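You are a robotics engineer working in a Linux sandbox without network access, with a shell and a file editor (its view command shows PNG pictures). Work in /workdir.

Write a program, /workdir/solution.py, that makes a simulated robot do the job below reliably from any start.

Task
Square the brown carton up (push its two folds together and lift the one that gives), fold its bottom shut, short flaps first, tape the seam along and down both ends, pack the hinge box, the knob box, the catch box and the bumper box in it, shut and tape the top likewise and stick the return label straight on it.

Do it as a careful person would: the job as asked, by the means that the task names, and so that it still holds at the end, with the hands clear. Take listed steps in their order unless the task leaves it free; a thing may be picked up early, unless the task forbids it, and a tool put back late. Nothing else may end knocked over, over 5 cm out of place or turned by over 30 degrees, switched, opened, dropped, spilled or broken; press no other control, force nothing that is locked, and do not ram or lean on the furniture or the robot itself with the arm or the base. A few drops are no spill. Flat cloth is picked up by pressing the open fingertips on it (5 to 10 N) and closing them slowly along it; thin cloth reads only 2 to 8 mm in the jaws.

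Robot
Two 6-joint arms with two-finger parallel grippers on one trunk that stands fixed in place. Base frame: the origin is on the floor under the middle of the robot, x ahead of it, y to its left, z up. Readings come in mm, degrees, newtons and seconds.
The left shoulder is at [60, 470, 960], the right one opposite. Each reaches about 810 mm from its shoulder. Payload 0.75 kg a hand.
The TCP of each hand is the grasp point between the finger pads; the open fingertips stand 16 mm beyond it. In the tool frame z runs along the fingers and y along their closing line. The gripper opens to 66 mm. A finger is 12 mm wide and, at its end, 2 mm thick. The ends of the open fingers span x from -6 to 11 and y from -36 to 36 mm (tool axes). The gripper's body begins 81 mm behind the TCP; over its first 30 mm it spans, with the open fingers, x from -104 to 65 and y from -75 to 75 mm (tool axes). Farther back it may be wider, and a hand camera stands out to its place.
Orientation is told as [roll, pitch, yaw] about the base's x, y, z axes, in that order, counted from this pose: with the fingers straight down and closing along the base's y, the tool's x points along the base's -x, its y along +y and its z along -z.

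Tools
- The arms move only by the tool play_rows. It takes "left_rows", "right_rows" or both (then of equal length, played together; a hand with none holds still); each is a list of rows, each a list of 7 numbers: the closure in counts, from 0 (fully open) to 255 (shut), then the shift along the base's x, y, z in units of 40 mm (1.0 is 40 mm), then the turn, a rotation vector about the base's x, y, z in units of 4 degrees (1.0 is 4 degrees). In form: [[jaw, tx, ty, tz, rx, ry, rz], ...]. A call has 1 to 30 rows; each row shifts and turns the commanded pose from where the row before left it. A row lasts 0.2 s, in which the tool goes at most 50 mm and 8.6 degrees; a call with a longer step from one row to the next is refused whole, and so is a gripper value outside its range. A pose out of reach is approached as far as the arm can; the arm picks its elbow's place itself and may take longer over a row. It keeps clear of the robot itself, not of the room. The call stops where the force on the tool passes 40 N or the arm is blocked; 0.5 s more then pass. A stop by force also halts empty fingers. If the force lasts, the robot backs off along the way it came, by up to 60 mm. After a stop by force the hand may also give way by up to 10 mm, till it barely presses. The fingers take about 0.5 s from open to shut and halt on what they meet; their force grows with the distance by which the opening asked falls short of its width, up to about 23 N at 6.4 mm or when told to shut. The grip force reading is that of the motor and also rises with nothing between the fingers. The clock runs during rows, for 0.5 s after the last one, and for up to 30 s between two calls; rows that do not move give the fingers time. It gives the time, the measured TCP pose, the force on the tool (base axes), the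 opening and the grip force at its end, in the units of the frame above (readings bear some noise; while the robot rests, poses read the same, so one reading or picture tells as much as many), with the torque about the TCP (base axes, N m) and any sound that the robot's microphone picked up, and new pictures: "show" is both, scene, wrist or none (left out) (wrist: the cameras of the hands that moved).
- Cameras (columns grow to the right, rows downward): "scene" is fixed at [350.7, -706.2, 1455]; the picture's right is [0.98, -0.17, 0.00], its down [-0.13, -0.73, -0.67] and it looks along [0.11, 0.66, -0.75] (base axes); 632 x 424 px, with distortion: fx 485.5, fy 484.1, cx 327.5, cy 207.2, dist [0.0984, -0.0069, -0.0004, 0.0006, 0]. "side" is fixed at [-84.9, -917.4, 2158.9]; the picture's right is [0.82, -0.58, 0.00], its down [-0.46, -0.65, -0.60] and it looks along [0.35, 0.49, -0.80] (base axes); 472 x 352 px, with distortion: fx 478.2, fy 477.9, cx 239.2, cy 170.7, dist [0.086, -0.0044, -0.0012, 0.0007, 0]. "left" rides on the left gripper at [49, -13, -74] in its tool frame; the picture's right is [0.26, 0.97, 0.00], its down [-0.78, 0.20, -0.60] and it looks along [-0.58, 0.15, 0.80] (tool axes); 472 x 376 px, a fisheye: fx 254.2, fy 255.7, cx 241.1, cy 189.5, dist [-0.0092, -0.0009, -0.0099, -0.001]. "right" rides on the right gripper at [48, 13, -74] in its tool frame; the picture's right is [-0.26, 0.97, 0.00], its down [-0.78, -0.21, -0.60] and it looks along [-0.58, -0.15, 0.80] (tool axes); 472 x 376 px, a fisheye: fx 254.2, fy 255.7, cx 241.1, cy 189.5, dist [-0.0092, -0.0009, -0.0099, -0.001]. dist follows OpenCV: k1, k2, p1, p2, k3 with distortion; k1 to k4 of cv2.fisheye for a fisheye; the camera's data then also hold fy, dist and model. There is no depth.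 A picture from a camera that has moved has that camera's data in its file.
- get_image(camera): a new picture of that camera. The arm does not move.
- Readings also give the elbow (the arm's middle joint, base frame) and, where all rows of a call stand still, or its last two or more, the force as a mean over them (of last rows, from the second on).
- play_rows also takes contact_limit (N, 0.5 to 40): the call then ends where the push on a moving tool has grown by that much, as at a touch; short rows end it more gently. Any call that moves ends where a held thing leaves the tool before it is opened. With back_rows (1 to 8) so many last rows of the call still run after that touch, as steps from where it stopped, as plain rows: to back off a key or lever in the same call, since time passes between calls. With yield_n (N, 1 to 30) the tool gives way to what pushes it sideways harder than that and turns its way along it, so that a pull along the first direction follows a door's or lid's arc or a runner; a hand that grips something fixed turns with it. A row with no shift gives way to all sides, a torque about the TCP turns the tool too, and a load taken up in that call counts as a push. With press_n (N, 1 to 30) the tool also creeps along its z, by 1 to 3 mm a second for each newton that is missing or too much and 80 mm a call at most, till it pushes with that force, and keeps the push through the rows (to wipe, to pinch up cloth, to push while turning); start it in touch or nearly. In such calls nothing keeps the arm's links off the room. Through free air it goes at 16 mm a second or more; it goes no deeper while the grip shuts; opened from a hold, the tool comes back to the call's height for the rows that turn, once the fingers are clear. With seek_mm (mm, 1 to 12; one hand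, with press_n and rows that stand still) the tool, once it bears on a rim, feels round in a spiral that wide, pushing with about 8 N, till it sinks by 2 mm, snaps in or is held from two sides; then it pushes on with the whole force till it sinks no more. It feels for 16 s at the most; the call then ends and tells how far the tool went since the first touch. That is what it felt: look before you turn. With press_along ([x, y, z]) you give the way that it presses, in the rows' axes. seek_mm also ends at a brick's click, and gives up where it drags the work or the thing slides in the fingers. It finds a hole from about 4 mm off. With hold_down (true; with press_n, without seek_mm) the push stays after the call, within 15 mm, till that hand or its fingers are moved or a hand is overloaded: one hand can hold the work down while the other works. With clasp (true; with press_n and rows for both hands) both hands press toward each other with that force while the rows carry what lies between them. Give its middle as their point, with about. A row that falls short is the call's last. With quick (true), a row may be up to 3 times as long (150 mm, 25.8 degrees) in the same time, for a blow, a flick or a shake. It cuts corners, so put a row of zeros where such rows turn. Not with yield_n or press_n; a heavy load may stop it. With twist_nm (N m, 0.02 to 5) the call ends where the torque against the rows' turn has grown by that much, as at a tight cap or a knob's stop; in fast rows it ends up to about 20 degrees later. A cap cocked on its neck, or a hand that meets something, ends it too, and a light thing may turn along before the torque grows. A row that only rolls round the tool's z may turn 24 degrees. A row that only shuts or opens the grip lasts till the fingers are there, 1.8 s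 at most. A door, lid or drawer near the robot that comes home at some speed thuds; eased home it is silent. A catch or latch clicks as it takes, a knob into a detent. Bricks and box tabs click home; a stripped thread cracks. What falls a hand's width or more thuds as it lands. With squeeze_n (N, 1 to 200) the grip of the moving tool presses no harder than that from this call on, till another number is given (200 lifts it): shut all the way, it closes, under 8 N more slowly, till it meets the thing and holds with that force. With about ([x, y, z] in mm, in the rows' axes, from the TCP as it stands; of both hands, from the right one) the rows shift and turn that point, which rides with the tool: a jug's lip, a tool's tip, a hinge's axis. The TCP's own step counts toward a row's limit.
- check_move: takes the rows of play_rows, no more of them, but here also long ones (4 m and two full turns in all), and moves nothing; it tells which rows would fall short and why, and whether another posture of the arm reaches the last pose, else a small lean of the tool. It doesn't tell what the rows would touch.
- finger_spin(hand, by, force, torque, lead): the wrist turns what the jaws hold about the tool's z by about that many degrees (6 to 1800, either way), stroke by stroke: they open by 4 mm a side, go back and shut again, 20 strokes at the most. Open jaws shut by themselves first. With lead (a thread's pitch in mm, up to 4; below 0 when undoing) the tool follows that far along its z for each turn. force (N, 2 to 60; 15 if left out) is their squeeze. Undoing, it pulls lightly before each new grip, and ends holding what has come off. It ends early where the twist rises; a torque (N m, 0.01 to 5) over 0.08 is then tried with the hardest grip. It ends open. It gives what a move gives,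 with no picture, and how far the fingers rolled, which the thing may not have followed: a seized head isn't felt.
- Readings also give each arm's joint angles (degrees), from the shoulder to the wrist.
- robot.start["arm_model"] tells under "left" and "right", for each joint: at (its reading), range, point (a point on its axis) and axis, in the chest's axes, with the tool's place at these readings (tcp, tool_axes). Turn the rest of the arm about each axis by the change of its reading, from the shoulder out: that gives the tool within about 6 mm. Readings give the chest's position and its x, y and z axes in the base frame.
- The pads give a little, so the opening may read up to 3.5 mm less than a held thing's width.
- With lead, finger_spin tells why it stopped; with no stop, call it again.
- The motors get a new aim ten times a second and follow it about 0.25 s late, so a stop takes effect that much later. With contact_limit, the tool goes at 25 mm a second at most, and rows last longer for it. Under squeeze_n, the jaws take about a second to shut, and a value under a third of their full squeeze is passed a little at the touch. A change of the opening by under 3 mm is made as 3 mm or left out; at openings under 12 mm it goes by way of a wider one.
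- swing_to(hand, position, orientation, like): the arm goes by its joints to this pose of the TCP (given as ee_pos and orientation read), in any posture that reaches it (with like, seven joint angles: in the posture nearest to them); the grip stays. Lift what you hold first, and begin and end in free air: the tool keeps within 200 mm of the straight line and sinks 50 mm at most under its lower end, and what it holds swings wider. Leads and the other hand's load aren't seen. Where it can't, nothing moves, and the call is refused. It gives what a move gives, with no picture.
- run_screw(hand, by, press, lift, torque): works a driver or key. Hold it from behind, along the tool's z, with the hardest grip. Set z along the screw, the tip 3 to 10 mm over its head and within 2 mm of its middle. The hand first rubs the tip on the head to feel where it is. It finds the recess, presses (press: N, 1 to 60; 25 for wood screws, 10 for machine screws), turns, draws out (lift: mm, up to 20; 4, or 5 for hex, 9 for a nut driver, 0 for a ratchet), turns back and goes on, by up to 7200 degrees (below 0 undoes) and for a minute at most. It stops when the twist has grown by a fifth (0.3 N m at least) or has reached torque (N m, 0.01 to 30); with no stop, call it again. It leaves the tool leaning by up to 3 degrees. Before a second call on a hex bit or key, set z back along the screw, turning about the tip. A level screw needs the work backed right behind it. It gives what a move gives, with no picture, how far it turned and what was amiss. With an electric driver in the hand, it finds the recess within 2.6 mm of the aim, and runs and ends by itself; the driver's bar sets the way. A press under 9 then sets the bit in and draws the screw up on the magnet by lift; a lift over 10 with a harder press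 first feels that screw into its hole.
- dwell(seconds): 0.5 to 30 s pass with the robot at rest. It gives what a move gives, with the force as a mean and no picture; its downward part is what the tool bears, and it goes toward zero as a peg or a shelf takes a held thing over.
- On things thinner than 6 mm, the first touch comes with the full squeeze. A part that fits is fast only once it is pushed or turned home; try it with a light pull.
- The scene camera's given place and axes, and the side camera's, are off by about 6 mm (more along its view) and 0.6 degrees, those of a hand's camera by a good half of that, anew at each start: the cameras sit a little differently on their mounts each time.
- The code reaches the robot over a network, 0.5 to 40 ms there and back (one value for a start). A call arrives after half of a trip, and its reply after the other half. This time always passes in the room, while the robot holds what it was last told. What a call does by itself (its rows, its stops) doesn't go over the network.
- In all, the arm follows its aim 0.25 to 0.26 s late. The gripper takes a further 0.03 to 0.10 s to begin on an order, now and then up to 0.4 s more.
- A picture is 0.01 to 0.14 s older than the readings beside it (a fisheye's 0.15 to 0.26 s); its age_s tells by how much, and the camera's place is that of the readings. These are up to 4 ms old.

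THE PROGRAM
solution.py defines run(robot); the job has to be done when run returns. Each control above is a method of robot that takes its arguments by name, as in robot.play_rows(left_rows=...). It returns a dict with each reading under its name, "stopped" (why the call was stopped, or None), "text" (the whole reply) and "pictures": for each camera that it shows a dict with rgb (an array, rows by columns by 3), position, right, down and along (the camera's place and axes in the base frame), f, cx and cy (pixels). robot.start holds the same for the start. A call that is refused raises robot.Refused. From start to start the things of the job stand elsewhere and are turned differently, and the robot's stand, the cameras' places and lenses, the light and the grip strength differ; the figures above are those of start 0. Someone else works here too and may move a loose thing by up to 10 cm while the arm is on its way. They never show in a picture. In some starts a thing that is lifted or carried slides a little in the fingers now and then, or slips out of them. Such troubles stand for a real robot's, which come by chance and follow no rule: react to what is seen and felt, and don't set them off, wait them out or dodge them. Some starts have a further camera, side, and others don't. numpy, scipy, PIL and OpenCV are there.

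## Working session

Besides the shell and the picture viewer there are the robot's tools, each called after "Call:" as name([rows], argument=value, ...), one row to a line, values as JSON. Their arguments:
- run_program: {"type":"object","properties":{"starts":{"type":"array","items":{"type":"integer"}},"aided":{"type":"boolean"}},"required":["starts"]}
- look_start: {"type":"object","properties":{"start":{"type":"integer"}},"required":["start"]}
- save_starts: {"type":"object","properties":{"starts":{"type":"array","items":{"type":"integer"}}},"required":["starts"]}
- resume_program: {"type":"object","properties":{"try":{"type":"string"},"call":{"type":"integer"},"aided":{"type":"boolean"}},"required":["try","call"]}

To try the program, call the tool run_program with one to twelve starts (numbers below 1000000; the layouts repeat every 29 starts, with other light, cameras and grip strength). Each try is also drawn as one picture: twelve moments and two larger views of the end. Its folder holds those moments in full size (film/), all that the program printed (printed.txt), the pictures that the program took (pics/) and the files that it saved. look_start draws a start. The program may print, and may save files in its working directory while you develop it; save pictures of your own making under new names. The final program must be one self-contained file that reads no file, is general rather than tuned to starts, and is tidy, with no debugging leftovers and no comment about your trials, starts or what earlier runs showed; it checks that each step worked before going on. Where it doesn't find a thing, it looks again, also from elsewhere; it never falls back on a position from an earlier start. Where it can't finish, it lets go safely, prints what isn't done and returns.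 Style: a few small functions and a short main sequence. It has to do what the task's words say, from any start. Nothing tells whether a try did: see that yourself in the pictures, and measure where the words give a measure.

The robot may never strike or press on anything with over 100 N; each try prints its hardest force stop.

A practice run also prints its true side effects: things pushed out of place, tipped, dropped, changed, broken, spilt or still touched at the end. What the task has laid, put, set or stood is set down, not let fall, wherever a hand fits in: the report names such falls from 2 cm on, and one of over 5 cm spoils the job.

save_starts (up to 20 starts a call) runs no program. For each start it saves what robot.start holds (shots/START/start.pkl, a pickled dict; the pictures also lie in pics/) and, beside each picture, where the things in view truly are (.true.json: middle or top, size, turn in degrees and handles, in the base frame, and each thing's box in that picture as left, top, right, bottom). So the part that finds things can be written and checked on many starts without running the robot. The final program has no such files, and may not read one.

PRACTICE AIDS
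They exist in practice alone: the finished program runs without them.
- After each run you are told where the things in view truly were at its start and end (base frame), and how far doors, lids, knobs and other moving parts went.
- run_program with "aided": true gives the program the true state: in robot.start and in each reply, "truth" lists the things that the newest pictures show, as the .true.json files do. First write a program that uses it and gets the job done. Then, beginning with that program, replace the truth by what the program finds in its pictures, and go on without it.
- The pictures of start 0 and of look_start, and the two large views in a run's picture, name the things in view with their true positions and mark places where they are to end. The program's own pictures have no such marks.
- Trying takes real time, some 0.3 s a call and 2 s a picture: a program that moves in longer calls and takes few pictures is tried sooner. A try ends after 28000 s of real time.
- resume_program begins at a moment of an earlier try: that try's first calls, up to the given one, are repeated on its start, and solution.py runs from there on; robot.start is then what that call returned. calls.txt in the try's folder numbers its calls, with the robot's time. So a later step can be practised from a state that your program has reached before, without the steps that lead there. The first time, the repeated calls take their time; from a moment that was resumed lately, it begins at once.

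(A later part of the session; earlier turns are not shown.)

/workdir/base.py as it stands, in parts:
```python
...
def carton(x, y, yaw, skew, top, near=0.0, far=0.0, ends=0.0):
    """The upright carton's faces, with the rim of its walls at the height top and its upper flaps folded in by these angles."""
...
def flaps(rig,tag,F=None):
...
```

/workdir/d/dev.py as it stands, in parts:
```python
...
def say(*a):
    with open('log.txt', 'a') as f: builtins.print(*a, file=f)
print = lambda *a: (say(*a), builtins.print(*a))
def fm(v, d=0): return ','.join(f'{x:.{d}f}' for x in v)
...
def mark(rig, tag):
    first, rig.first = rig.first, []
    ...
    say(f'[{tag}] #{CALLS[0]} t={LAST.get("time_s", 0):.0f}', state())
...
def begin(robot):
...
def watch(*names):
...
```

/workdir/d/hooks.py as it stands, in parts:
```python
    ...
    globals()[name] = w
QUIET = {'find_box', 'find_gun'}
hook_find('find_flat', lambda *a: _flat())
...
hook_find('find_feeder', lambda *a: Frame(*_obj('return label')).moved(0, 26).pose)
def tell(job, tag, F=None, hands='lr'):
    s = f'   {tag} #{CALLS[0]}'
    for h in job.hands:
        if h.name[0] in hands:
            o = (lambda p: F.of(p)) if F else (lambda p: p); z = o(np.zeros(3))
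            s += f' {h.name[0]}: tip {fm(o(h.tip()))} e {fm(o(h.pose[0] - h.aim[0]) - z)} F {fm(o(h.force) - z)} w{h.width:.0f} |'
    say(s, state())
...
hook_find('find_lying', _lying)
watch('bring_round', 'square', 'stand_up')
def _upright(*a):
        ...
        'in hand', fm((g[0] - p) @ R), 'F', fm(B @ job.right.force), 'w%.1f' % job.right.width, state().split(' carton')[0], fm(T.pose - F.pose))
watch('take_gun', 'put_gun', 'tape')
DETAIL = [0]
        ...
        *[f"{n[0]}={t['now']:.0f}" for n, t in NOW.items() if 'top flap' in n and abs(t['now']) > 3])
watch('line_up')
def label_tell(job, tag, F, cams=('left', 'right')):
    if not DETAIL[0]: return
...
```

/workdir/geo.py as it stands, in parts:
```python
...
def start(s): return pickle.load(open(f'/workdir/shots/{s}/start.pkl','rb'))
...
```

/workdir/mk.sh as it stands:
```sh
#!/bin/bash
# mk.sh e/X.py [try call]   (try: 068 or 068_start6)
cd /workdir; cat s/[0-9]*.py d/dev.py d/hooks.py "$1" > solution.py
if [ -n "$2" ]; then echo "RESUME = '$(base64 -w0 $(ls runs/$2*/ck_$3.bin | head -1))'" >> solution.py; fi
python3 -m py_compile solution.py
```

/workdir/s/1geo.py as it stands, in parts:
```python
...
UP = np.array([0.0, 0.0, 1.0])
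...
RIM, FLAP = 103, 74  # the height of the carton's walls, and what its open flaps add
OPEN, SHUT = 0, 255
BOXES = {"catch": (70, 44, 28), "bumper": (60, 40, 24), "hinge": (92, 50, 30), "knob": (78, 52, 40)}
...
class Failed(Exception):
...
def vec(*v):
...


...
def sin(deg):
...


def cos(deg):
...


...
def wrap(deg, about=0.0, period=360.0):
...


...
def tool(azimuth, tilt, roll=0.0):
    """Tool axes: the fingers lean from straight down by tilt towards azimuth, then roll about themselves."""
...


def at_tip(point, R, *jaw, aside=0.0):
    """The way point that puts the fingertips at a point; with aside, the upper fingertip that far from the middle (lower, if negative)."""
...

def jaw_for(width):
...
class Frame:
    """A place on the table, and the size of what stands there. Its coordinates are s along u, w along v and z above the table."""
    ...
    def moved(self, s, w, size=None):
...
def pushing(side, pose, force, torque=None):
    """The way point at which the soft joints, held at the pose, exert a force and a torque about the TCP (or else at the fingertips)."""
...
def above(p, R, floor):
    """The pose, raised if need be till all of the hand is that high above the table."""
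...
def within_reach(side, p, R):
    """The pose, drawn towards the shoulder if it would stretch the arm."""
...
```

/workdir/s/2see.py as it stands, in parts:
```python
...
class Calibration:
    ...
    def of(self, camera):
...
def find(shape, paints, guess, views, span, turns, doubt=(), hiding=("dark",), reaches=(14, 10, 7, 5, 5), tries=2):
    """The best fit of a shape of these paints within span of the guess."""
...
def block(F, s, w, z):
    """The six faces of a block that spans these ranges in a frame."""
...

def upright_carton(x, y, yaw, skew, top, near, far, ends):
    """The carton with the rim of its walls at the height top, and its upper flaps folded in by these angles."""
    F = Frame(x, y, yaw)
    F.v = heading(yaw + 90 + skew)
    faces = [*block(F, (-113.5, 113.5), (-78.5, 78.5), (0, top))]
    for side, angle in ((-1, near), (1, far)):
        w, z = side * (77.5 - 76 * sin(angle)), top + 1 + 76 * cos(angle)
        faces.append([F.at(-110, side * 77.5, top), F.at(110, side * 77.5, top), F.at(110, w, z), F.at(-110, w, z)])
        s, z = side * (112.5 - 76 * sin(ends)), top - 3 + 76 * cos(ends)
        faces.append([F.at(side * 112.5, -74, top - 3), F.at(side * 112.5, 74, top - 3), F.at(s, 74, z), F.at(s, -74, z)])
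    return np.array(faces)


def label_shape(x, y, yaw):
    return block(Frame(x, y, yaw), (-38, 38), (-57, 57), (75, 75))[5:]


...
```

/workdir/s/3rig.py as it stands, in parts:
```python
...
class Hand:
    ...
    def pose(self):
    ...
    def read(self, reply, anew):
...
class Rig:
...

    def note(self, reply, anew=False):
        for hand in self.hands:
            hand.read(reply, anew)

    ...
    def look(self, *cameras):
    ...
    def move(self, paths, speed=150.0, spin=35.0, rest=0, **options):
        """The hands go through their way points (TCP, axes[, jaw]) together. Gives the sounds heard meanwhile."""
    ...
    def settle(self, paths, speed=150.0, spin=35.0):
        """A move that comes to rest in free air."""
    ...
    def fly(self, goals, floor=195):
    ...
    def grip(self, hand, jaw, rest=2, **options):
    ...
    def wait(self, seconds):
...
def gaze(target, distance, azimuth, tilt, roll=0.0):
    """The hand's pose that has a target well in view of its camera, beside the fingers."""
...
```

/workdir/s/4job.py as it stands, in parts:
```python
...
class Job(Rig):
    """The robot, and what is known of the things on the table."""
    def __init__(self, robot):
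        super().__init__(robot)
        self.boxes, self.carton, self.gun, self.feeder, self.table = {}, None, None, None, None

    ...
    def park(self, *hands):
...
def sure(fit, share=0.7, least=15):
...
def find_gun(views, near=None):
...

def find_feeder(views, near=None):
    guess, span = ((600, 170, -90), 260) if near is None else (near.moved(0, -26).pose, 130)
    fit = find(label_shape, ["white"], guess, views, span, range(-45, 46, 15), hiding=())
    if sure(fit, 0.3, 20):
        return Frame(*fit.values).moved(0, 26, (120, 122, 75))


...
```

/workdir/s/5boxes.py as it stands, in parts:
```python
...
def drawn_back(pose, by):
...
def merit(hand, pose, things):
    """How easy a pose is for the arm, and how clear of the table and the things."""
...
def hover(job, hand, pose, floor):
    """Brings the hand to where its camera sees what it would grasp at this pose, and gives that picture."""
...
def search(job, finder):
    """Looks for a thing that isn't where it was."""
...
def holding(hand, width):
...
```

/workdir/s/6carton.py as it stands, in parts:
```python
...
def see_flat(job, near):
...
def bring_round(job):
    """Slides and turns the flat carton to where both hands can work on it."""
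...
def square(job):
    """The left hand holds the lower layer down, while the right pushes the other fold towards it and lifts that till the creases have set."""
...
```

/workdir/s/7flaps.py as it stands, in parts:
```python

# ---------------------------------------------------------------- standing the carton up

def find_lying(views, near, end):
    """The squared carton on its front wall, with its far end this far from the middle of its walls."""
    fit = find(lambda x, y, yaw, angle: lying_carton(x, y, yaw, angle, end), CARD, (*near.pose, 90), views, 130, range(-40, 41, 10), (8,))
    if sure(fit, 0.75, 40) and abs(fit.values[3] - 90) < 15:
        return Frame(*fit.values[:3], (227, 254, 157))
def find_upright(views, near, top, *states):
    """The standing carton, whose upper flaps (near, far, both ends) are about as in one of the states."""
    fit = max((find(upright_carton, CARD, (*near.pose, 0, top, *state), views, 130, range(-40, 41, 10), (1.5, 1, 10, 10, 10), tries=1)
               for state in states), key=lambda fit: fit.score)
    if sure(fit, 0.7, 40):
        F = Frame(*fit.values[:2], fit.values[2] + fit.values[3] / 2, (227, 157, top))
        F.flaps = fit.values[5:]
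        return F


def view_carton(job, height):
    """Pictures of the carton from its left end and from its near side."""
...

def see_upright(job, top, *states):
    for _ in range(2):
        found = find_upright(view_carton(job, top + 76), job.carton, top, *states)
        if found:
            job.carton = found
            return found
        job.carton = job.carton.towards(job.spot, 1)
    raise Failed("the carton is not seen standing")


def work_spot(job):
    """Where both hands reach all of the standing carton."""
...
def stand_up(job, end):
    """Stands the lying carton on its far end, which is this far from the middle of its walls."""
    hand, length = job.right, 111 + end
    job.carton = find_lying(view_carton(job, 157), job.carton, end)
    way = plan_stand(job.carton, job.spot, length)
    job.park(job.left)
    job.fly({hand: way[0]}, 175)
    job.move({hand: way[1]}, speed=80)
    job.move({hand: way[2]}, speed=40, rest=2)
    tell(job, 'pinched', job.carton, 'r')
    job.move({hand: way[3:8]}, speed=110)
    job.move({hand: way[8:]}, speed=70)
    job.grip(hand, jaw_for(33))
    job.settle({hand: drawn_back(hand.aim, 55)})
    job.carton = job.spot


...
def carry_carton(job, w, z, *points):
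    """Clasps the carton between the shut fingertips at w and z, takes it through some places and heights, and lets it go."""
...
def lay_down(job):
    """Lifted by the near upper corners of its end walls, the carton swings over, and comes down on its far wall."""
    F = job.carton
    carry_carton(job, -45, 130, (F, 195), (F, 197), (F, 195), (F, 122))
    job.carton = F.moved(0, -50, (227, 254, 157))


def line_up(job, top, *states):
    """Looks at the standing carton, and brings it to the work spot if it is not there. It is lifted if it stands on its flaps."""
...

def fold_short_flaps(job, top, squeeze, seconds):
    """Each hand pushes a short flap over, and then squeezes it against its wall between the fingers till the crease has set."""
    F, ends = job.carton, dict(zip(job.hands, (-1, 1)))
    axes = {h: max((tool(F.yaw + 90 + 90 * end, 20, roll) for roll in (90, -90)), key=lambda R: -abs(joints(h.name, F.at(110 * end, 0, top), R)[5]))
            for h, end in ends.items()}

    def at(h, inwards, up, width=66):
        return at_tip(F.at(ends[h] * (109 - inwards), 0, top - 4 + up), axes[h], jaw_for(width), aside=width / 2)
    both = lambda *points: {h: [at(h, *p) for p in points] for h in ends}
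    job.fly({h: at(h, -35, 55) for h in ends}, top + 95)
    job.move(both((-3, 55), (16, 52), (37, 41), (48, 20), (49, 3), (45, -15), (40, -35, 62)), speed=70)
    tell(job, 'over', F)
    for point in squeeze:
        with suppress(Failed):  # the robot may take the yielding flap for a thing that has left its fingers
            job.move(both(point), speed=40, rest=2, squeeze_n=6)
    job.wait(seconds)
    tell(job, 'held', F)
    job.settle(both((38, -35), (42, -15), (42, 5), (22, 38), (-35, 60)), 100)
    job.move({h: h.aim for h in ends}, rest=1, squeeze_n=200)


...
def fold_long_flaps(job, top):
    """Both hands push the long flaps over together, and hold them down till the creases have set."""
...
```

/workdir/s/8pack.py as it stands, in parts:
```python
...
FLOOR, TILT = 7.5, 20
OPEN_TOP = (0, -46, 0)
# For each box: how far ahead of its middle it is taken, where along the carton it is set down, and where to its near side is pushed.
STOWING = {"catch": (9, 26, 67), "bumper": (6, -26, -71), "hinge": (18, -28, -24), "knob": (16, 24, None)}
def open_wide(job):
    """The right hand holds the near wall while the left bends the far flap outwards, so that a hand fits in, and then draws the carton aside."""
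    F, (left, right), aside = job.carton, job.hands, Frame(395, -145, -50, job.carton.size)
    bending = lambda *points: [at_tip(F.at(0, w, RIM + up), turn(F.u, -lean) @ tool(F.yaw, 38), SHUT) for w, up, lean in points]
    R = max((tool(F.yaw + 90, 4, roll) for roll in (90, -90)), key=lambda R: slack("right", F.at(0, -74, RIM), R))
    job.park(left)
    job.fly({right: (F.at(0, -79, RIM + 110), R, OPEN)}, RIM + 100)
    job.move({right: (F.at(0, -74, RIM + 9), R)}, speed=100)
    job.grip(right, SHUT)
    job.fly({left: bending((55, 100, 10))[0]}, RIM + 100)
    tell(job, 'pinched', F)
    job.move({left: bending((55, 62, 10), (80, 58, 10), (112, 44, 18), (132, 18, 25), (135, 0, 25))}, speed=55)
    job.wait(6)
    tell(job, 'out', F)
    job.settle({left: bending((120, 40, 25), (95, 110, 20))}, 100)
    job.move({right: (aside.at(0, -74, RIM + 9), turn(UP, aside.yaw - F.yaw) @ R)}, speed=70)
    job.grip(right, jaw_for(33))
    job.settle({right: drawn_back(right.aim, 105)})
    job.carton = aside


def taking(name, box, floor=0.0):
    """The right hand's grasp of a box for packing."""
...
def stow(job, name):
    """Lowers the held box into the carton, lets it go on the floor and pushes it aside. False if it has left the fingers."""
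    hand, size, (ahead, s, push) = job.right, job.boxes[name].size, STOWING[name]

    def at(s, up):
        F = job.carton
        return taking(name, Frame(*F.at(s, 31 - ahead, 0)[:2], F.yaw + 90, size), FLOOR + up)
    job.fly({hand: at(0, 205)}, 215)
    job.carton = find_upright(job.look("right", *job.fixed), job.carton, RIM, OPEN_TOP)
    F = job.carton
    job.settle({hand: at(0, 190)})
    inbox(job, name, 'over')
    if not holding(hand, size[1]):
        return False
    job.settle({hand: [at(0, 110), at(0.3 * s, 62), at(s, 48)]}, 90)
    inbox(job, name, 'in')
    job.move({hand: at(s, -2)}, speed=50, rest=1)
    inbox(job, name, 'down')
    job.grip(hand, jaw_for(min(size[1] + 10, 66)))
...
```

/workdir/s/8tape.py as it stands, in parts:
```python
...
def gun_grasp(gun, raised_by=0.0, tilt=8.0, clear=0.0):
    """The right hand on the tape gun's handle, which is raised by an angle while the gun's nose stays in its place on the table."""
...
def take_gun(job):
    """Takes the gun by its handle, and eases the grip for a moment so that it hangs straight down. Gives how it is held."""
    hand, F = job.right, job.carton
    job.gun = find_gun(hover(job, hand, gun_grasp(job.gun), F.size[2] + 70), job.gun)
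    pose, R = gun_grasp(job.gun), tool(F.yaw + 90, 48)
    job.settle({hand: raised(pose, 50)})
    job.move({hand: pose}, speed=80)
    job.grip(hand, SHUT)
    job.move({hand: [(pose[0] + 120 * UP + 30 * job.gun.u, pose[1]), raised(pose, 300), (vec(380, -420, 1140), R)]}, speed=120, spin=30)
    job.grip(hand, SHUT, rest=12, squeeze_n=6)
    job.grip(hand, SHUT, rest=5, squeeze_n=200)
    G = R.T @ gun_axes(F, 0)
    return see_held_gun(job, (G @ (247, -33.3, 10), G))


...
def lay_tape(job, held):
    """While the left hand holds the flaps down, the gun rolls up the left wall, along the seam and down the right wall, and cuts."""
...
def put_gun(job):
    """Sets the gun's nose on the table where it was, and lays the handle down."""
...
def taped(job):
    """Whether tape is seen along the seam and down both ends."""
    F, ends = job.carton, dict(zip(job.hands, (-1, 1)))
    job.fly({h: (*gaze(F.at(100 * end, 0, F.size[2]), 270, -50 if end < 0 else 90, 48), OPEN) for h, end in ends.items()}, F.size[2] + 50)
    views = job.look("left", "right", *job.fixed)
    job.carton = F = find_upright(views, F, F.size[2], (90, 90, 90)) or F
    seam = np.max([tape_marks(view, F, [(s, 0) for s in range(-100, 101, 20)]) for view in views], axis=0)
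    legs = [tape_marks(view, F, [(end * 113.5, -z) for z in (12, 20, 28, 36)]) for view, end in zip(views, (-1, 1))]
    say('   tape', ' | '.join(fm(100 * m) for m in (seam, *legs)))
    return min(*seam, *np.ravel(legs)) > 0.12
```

View /workdir/v/a.png

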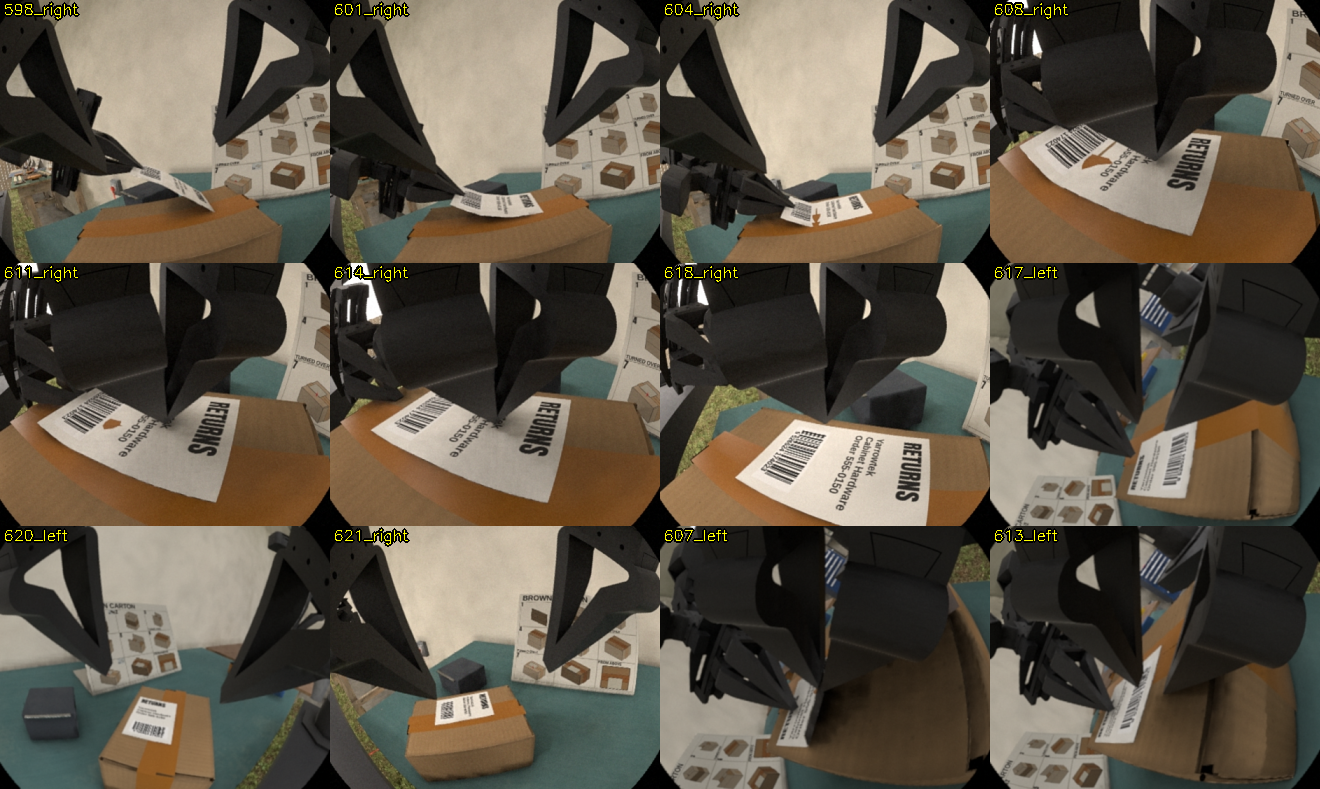

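```bash
cd /workdir; grep -h "pinched" runs/08*/log.txt runs/07[89]*/log.txt | cut -c1-150 | head -8
cat > s/8xlabel.py <<'E'


# ---------------------------------------------------------------- the label

LABEL_TILT, BITE, BESIDE = 60, 14, 30


def take_label(job):
    """The left hand pinches the end of the label that stands out from the feeder, and peels it off. Gives the roll of the fingers."""
    hand = job.left

    def at(roll, w, z, jaw):
        return at_tip(job.feeder.at(0, w - 83, 75 + z), tool(job.feeder.yaw + 90, LABEL_TILT, roll), jaw)
    roll, views = max((90, -90), key=lambda roll: merit(hand, at(roll, 0, 0, OPEN), [job.carton])), []
    job.park(job.right)
    for w, z, go in ((-70, 130, lambda path: job.fly(path, 130)), (-50, 60, job.settle)):
        go({hand: at(roll, w, z, OPEN)})
        views += job.look("left")
    job.feeder = find_feeder(views, job.feeder) or search(job, find_feeder)
    job.fly({hand: at(roll, -40, 50, jaw_for(28))}, 60)
    job.settle({hand: at(roll, -22, 2, jaw_for(28))}, 90)
    job.move({hand: at(roll, BITE, -1, jaw_for(28))}, speed=40, rest=1)
    job.move({hand: at(roll, BITE, 5, SHUT)}, rest=3)
    label_tell(job, 'shut', job.feeder)
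    job.move({hand: [at(roll, BITE - 5, 20, SHUT), at(roll, BITE - 20, 50, SHUT)]}, speed=40)
    job.settle({hand: at(roll, -50, 140, SHUT)}, 80)
    label_tell(job, 'off', job.feeder)
    if find_feeder(job.look("left", *job.fixed), job.feeder, 20):
        raise Failed("the label is still on its feeder")
    return roll


def lay_label(job, roll):
    """The left hand lays the label on the far flap, free end first, and lets go while the right holds it down. The right then rubs it on."""
    F, (left, right) = job.carton, job.hands
    held = lambda s, z, jaw=SHUT: at_tip(F.at(s, BESIDE, RIM + z), tool(F.yaw, LABEL_TILT, roll), jaw)
    on = lambda s, w, z, force=0: pushing("right", at_tip(F.at(s, BESIDE + w, RIM + z), tool(F.yaw + 130, 30), SHUT), -force * UP)
    job.fly({left: held(-15, 110)}, RIM + 60)
    job.move({left: [held(-15, 68), held(-24, 55), held(-35, 35), held(-40, 20), held(-42, 12)]}, speed=35, rest=1)
    label_tell(job, 'down', F)
    job.fly({right: on(30, 0, 40)}, RIM + 40)
    job.move({right: [on(30, 0, 3), on(30, 0, 0, 7), on(5, 0, 0, 7)]}, speed=40, rest=1)
    job.move({left: held(-42, 11, jaw_for(14))}, speed=30, rest=2)
    job.move({left: [held(-80, 11, jaw_for(14)), held(-100, 20)]}, speed=35)
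    job.move({left: pushing("left", held(-100, 2), -14 * UP)}, speed=40, rest=1)
    label_tell(job, 'back', F)
    strokes = [on(s, w, z, force) for w in (0, -25, 25) for end in (-62, 62) for s, z, force in ((0, 12, 0), (0, 0, 6), (end, 0, 6), (end, 12, 0))]
    job.move({right: [on(5, 0, 12), *strokes, on(62, 0, 60)]}, speed=60)
    job.move({left: held(-110, 60)})
    label_tell(job, 'wiped', F)


def label_top(job):
    """The carton is drawn aside, which leaves room before the feeder."""
    job.spot = Frame(400, -190, -50)
    line_up(job, RIM, SHUT_TOP)
    lay_label(job, persist(job, take_label))
    views = view_carton(job, RIM + 40)
    F = find_upright(views, job.carton, RIM, SHUT_TOP) or job.carton
    fit = find(label_shape(RIM + 2), ["white"], F.moved(0, BESIDE).pose + (0, 0, 90), views, 50, range(-20, 21, 10), hiding=())
    say('   label', fm(F.of(vec(*fit.values[:2], 0))[:2]), '%.1f %.2f/%d' % (fit.values[2] - F.yaw - 90, fit.share, fit.agreed))
    if not sure(fit, 0.3, 20) or abs(wrap(fit.values[2] - F.yaw - 90, 0, 180)) > 8:
        raise Failed("the label is not seen straight on the carton")
E
cat > s/9run.py <<'E'


# ---------------------------------------------------------------- the job

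def withdraw(job):
    """Sets down what a hand still holds, and takes both hands away."""
    for hand in job.hands:
        with suppress(Failed):
            if hand.width > 8 and hand.jaw == SHUT:
                for _ in range(4):
                    job.move({hand: hand.pose}, rest=28, press_n=3, press_along=[0, 0, -1])
                    job.note(job.reply, True)
                job.grip(hand, OPEN)
            elif hand.width > 0.8:
                job.grip(hand, min(hand.jaw, jaw_for(25)))
            job.settle({hand: [drawn_back(hand.aim, 25), within_reach(hand.name, *above(*drawn_back(hand.aim, 25), 190))]}, 100)
    with suppress(Failed):
        job.park(*job.hands)


def persist(job, step, *args):
    """Does a step; where it goes wrong, the hands draw back and it is begun anew."""
    for _ in range(2):
        try:
            return step(job, *args)
        except Failed as trouble:
            print(f"Trying again: {trouble}.")
            withdraw(job)
    return step(job, *args)


def square_up(job):
    see_flat(job, job.carton)
    bring_round(job)
    flat = job.carton
    square(job)
    if not see_lying(job, 127):
        job.carton = flat
        raise Failed("the carton is not square")


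def set_upright(job, end):
    """Stands the carton on its open top flaps (end 127) or on its taped bottom (end 54), at the work spot."""
    job.spot = work_spot(job)
    if see_lying(job, end):
        stand_up(job, end)
    line_up(job, end + 50 - (end < 100), UNFOLDED)


def shut_and_tape(job, top):
    persist(job, shut_short_flaps, top)
    persist(job, shut_long_flaps, top)
    persist(job, tape, top)


def turn_over(job):
    persist(job, lay_down)
    persist(job, set_upright, 54)


def pack(job):
    persist(job, open_wide)
    for name in BOXES:
        persist(job, pack_box, name)


STEPS = {"find the things": survey,
         "clear the work place": lambda job: persist(job, make_room),
         "square the carton": lambda job: persist(job, square_up),
         "stand it bottom up": lambda job: persist(job, set_upright, 127),
         "shut and tape the bottom": lambda job: shut_and_tape(job, RIM + FLAP),
         "turn it over": turn_over,
         "pack the boxes": pack,
         "shut and tape the top": lambda job: shut_and_tape(job, RIM),
         "stick the label on": label_top}


def run(robot):
    job, steps = Job(robot), list(STEPS)
    try:
        while steps:
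            STEPS[steps[0]](job)
            del steps[0]
        job.park(*job.hands)
        print("The carton is packed, taped and labelled.")
    except Failed as trouble:
        withdraw(job)
        print(f"Gave up because {trouble}. Not done: {', '.join(steps)}.")
E
python3 - <<'E'
def sub(p,*pairs):
    s=open(p).read()
    for a,b in pairs:
        assert s.count(a)==1,(p,a,s.count(a))
        s=s.replace(a,b)
    open(p,'w').write(s)
sub('s/2see.py',
('''def upright_carton(x, y, yaw, skew, top, near, far, ends):
    """The carton with the rim of its walls at the height top, and its upper flaps folded in by these angles."""''',
'''def upright_carton(x, y, yaw, skew, top, near, far, left, right):
    """The carton with the rim of its walls at the height top, and its four upper flaps folded in by these angles."""'''),
("for side, angle in ((-1, near), (1, far)):","for side, angle, short in ((-1, near, left), (1, far, right)):"),
("s, z = side * (112.5 - 76 * sin(ends)), top - 3 + 76 * cos(ends)","s, z = side * (112.5 - 76 * sin(short)), top - 3 + 76 * cos(short)"),
('''def label_shape(x, y, yaw):
    return block(Frame(x, y, yaw), (-38, 38), (-57, 57), (75, 75))[5:]''','''def label_shape(z):
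    return lambda x, y, yaw: block(Frame(x, y, yaw), (-38, 38), (-57, 57), (z, z))[5:]'''))
sub('s/4job.py',
('''def find_feeder(views, near=None):
    guess, span = ((600, 170, -90), 260) if near is None else (near.moved(0, -26).pose, 130)
    fit = find(label_shape,''','''def find_feeder(views, near=None, span=130):
    """The feeder, by the label on it."""
    guess, span = ((600, 170, -90), 260) if near is None else (near.moved(0, -26).pose, span)
    fit = find(label_shape(75),'''),
("self.boxes, self.carton, self.gun, self.feeder, self.table = {}, None, None, None, None","self.boxes, self.carton, self.gun, self.feeder, self.table, self.spot = {}, None, None, None, None, None"))
sub('s/3rig.py',
('''    def note(self, reply, anew=False):
''','''    def note(self, reply, anew=False):
        self.reply = reply
'''))
sub('s/7flaps.py',
('''# ---------------------------------------------------------------- standing the carton up
''','''# ---------------------------------------------------------------- standing the carton up

# How far the upper flaps (near, far, left, right) are folded in.
UNFOLDED, WIDE_OPEN, AJAR, SHUT_TOP = (0, 0, 0, 0), (0, -46, 0, 0), (53, 53, 90, 90), (90, 90, 90, 90)

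'''),
('(near, far, both ends) are','are'),
("(1.5, 1, 10, 10, 10), tries=1)","(1.5, 1, 10, 10, 10, 10), tries=1)"),
('''def see_upright(job''','''def see_lying(job, end):
    found = find_lying(view_carton(job, 157), job.carton, end)
    job.carton = found or job.carton
    return found


def see_upright(job'''),
('''    job.carton = find_lying(view_carton(job, 157), job.carton, end)
    way = plan''','''    way = plan'''),
('''    tell(job, 'pinched', job.carton, 'r')
''','''    tell(job, 'pinched', job.carton, 'r')
    if hand.width < 1:
        raise Failed("the fingers missed the carton's flap")
'''),
('''    F = job.carton
    carry_carton(job, -45, 130, (F, 195), (F, 197), (F, 195), (F, 122))
    job.carton = F.moved(0, -50, (227, 254, 157))
''','''    F = line_up(job, RIM + FLAP, SHUT_TOP)
    carry_carton(job, -45, 130, (F, 195), (F, 197), (F, 195), (F, 122))
    job.carton = F.moved(0, -50, (227, 254, 157))
    if not see_lying(job, 54):
        raise Failed("the carton is not seen lying")
'''))
open('s/7flaps.py','a').write('''

def shut_short_flaps(job, top):
    squeeze, seconds = [(35, -45, 50), (28, -48, 37), (21, -48, 24)], 10
    states = [(0, far, left, right) for far in {0, -46 * (top == RIM)} for left in (0, 90) for right in (0, 90)]
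    line_up(job, top, *states)
    fold_short_flaps(job, top, *((squeeze[:2], 15) if top == RIM else (squeeze, seconds)))
    if min(see_upright(job, top, *states).flaps[2:]) < 55:
        raise Failed("a short flap is not folded")


def shut_long_flaps(job, top):
    states = [(near, far, 90, 90) for near in (0, 53) for far in (-46, 0, 53)]
    if job.carton.flaps is None:
        line_up(job, top, *states)
    fold_long_flaps(job, top)
    if min(line_up(job, top, *states).flaps[:2]) < 35:
        raise Failed("a long flap is not folded")
''')
sub('s/8pack.py',("OPEN_TOP = (0, -46, 0)\n",""),
('''job.carton = find_upright(job.look("right", *job.fixed), job.carton, RIM, OPEN_TOP)
    F = job.carton
''','''job.carton = F = find_upright(job.look("right", *job.fixed), job.carton, RIM, WIDE_OPEN)
    if not F:
        raise Failed("the carton is not seen below the box")
'''),
('''    job.carton = aside
''','''    job.carton = aside
    if see_upright(job, RIM, UNFOLDED, WIDE_OPEN).flaps[1] > -30:
        raise Failed("the far flap is not bent outwards")
'''))
sub('s/8tape.py',("F.size[2], (90, 90, 90)) or F","F.size[2], SHUT_TOP) or F"),
("job.gun = find_gun(hover(job, hand, gun_grasp(job.gun), F.size[2] + 70), job.gun)","job.gun = find_gun(hover(job, hand, gun_grasp(job.gun), F.size[2] + 70), job.gun) or search(job, find_gun)"),
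('''    job.grip(hand, SHUT)
    job.move({hand: [(pose[0] + 120''','''    job.grip(hand, SHUT)
    say('   gun w%.1f' % hand.width)
    if not holding(hand, 22):
        job.grip(hand, OPEN)
        raise Failed("the fingers missed the tape gun")
    job.move({hand: [(pose[0] + 120'''))
open('s/8tape.py','a').write('''

def tape(job, top):
    job.park(job.left)
    held = take_gun(job)
    lay_tape(job, held)
    put_gun(job)
    if not taped(job):
        raise Failed("the tape is not seen all along the seam and down both ends")
''')
E
grep -h " w[0-9.]* " runs/09[0-3]*/log.txt | grep roller | head -3 | cut -c1-200
```

```text
   pinched #218 r: tip 9,-94,177 e -1,4,6 F 1,1,0 w5 |  Kbf=90 fbf=90 ftf=-26 lw=88 rbf=94 carton:343,-153,895 y-45 t180
   pinched #218 r: tip 9,-95,177 e -2,4,6 F 0,0,0 w5 |  Kbf=90 fbf=90 ftf=-26 lw=88 rbf=94 carton:342,-153,895 y-45 t180
   pinched #230 l: tip 1,56,210 e 1,4,7 F -1,1,-0 w0 | r: tip -1,-72,97 e -0,1,1 F -0,1,7 w3 |  Kbf=90 Ktf=-2 ftf=2 lbf=92 lw=88 rbf=92 carton:451,-85
   pinched #119 r: tip 2,-94,176 e -1,1,2 F -5,-0,-3 w3 |  Kbf=-12 lw=90 carton:462,-211,749 y-121 t5
   -126,-48,-12,6 rip, snap, rip #445 roller -125,3,-43 pitch -9 side -1 yaw -0 in hand 188,2,162 F -6,1,-8 w24.0  Ktf=90 ftf=90 ltf=90 lw=88 rtf=90 -5,-4,-1
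    #444 roller -137,3,-59 pitch -12 side 1 yaw 2 in hand 181,-37,167 F 0,1,-2 w21.8  Kbf=90 Ktf=90 ftf=90 ltf=90 lw=88 rbf=90 rtf=90 -5,-4,-1
   -126,-64,-12,1  #446 roller -126,3,-57 pitch -12 side 1 yaw 1 in hand 183,-32,167 F -8,7,-4 w21.8  Kbf=90 Ktf=90 ftf=90 ltf=90 lw=88 rbf=90 rtf=90 -5,-4,-1
```

```bash
cd /workdir; cat > sub.py <<'E'
def sub(p,*pairs):
    s=open(p).read()
    for a,b in pairs:
        assert s.count(a)==1,(p,a,s.count(a))
        s=s.replace(a,b)
    open(p,'w').write(s)
def put(p,name,text):
    """replace the top-level def `name` by text"""
    import re
    s=open(p).read()
    m=re.search(r'^def '+name+r'\(.*?(?=^\n\n\S|\Z)',s,re.S|re.M); assert m,(p,name)
    s=s[:m.start()]+(text.strip('\n')+'\n' if text else '')+s[m.end()+(0 if text else 2):]
    open(p,'w').write(s.rstrip('\n')+'\n')
E
python3 - <<'E'
from sub import *
put('s/7flaps.py','shut_short_flaps','')
put('s/7flaps.py','shut_long_flaps','''
def shut(job, top):
    """Folds the flaps that are seen to stand, short ones first."""
    fars = (0, WIDE_OPEN[1]) if top == RIM else (0,)
    states = [(0, far, left, right) for far in fars for left in (0, 90) for right in (0, 90)] + [AJAR, (0, 53, 90, 90), (53, 0, 90, 90)]
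    for _ in range(6):
        flaps = line_up(job, top, *states).flaps
        if min(flaps[2:]) < 55:
            fold_short_flaps(job, top)
        elif min(flaps[:2]) < 35:
            fold_long_flaps(job, top)
        else:
            return
    raise Failed("the flaps do not stay folded")
''')
sub('s/7flaps.py',("def fold_short_flaps(job, top, squeeze, seconds):","def fold_short_flaps(job, top):"),
("    for point in squeeze:\n","    for point in ((35, -45, 50), (28, -48, 37), (21, -48, 24))[:2 if top == RIM else 3]:\n"),
("    job.wait(seconds)\n","    job.wait(15 if top == RIM else 10)\n"),
("    F = line_up(job, RIM + FLAP, SHUT_TOP)\n","    F = job.carton\n"))
put('s/8tape.py','tape','''
def tape(job, top):
    shut(job, top)
    F = job.carton
    job.park(job.left)
    held = take_gun(job)
    try:
        job.fly({job.left: watching(job, job.left, top + 76)}, top + 116)
        job.carton = find_upright(job.look("left", *job.fixed), F, top, F.flaps) or F
        if np.linalg.norm(job.carton.pose - F.pose) > 15:
            raise Failed("the carton has moved")
        job.carton = F
        lay_tape(job, held)
    finally:
        put_gun(job)
    if not taped(job):
        raise Failed("the tape is not seen all along the seam and down both ends")
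''')
put('s/7flaps.py','view_carton','''
def watching(job, hand, height):
    """From where the left hand sees the carton's left end, and the right hand its near side."""
    return (*gaze(job.carton.at(0, 0, height - 60), 370, *((-50, 35) if hand is job.left else (45, 28))), OPEN)


def view_carton(job, height):
    job.fly({h: watching(job, h, height) for h in job.hands}, height + 40)
    return job.look("left", "right", *job.fixed)
''')
put('s/9run.py','shut_and_tape','')
put('s/9run.py','set_upright','''
def set_upright(job, end, top):
    job.spot = work_spot(job)
    if see_lying(job, end):
        stand_up(job, end)
    line_up(job, top, UNFOLDED)
''')
sub('s/9run.py',("shut_and_tape(job, RIM + FLAP)","persist(job, tape, RIM + FLAP)"),("shut_and_tape(job, RIM)","persist(job, tape, RIM)"),
("persist(job, set_upright, 127)","persist(job, set_upright, 127, RIM + FLAP)"),("persist(job, set_upright, 54)","persist(job, set_upright, 54, RIM)"),
('''    square(job)
    if not see_lying(job, 127):
        job.carton = flat
        raise Failed("the carton is not square")
''','''    square(job)
    if not see_lying(job, 127):
        job.carton = flat
        raise Failed("the carton is not square")
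'''))
sub('d/hooks.py',("watch('line_up')\n","watch('lay_label', 'take_label')\n"),("watch('bring_round', 'square', 'stand_up')","watch('bring_round', 'square', 'stand_up')"),
("watch('take_gun', 'put_gun', 'tape')","watch('take_gun', 'put_gun')"),
("QUIET = {'find_box', 'find_gun'}","QUIET = {'find_box', 'find_gun', 'find_flat', 'find_feeder'}"),
("def tell(job, tag, F=None, hands='lr'):\n","def tell(job, tag, F=None, hands='lr'):\n    if not DETAIL[0]: return\n"))
E
cat > e/full.py <<'E'
def run(robot):
    job, steps = begin(robot), list(STEPS)[FIRST:]
    try:
        while steps:
            say('==', list(STEPS).index(steps[0]), steps[0]); mark(job, 'step')
            STEPS[steps[0]](job)
            del steps[0]
        job.park(*job.hands); mark(job, 'done')
        print("The carton is packed, taped and labelled.")
    except Failed as trouble:
        withdraw(job)
        print(f"Gave up because {trouble}. Not done: {', '.join(steps)}.")
FIRST = 0
E
./mk.sh e/full.py; nproc; free -g | head -2
```

```text
2
               total        used        free      shared  buff/cache   available
Mem:               3           0           3           0           0           3
```

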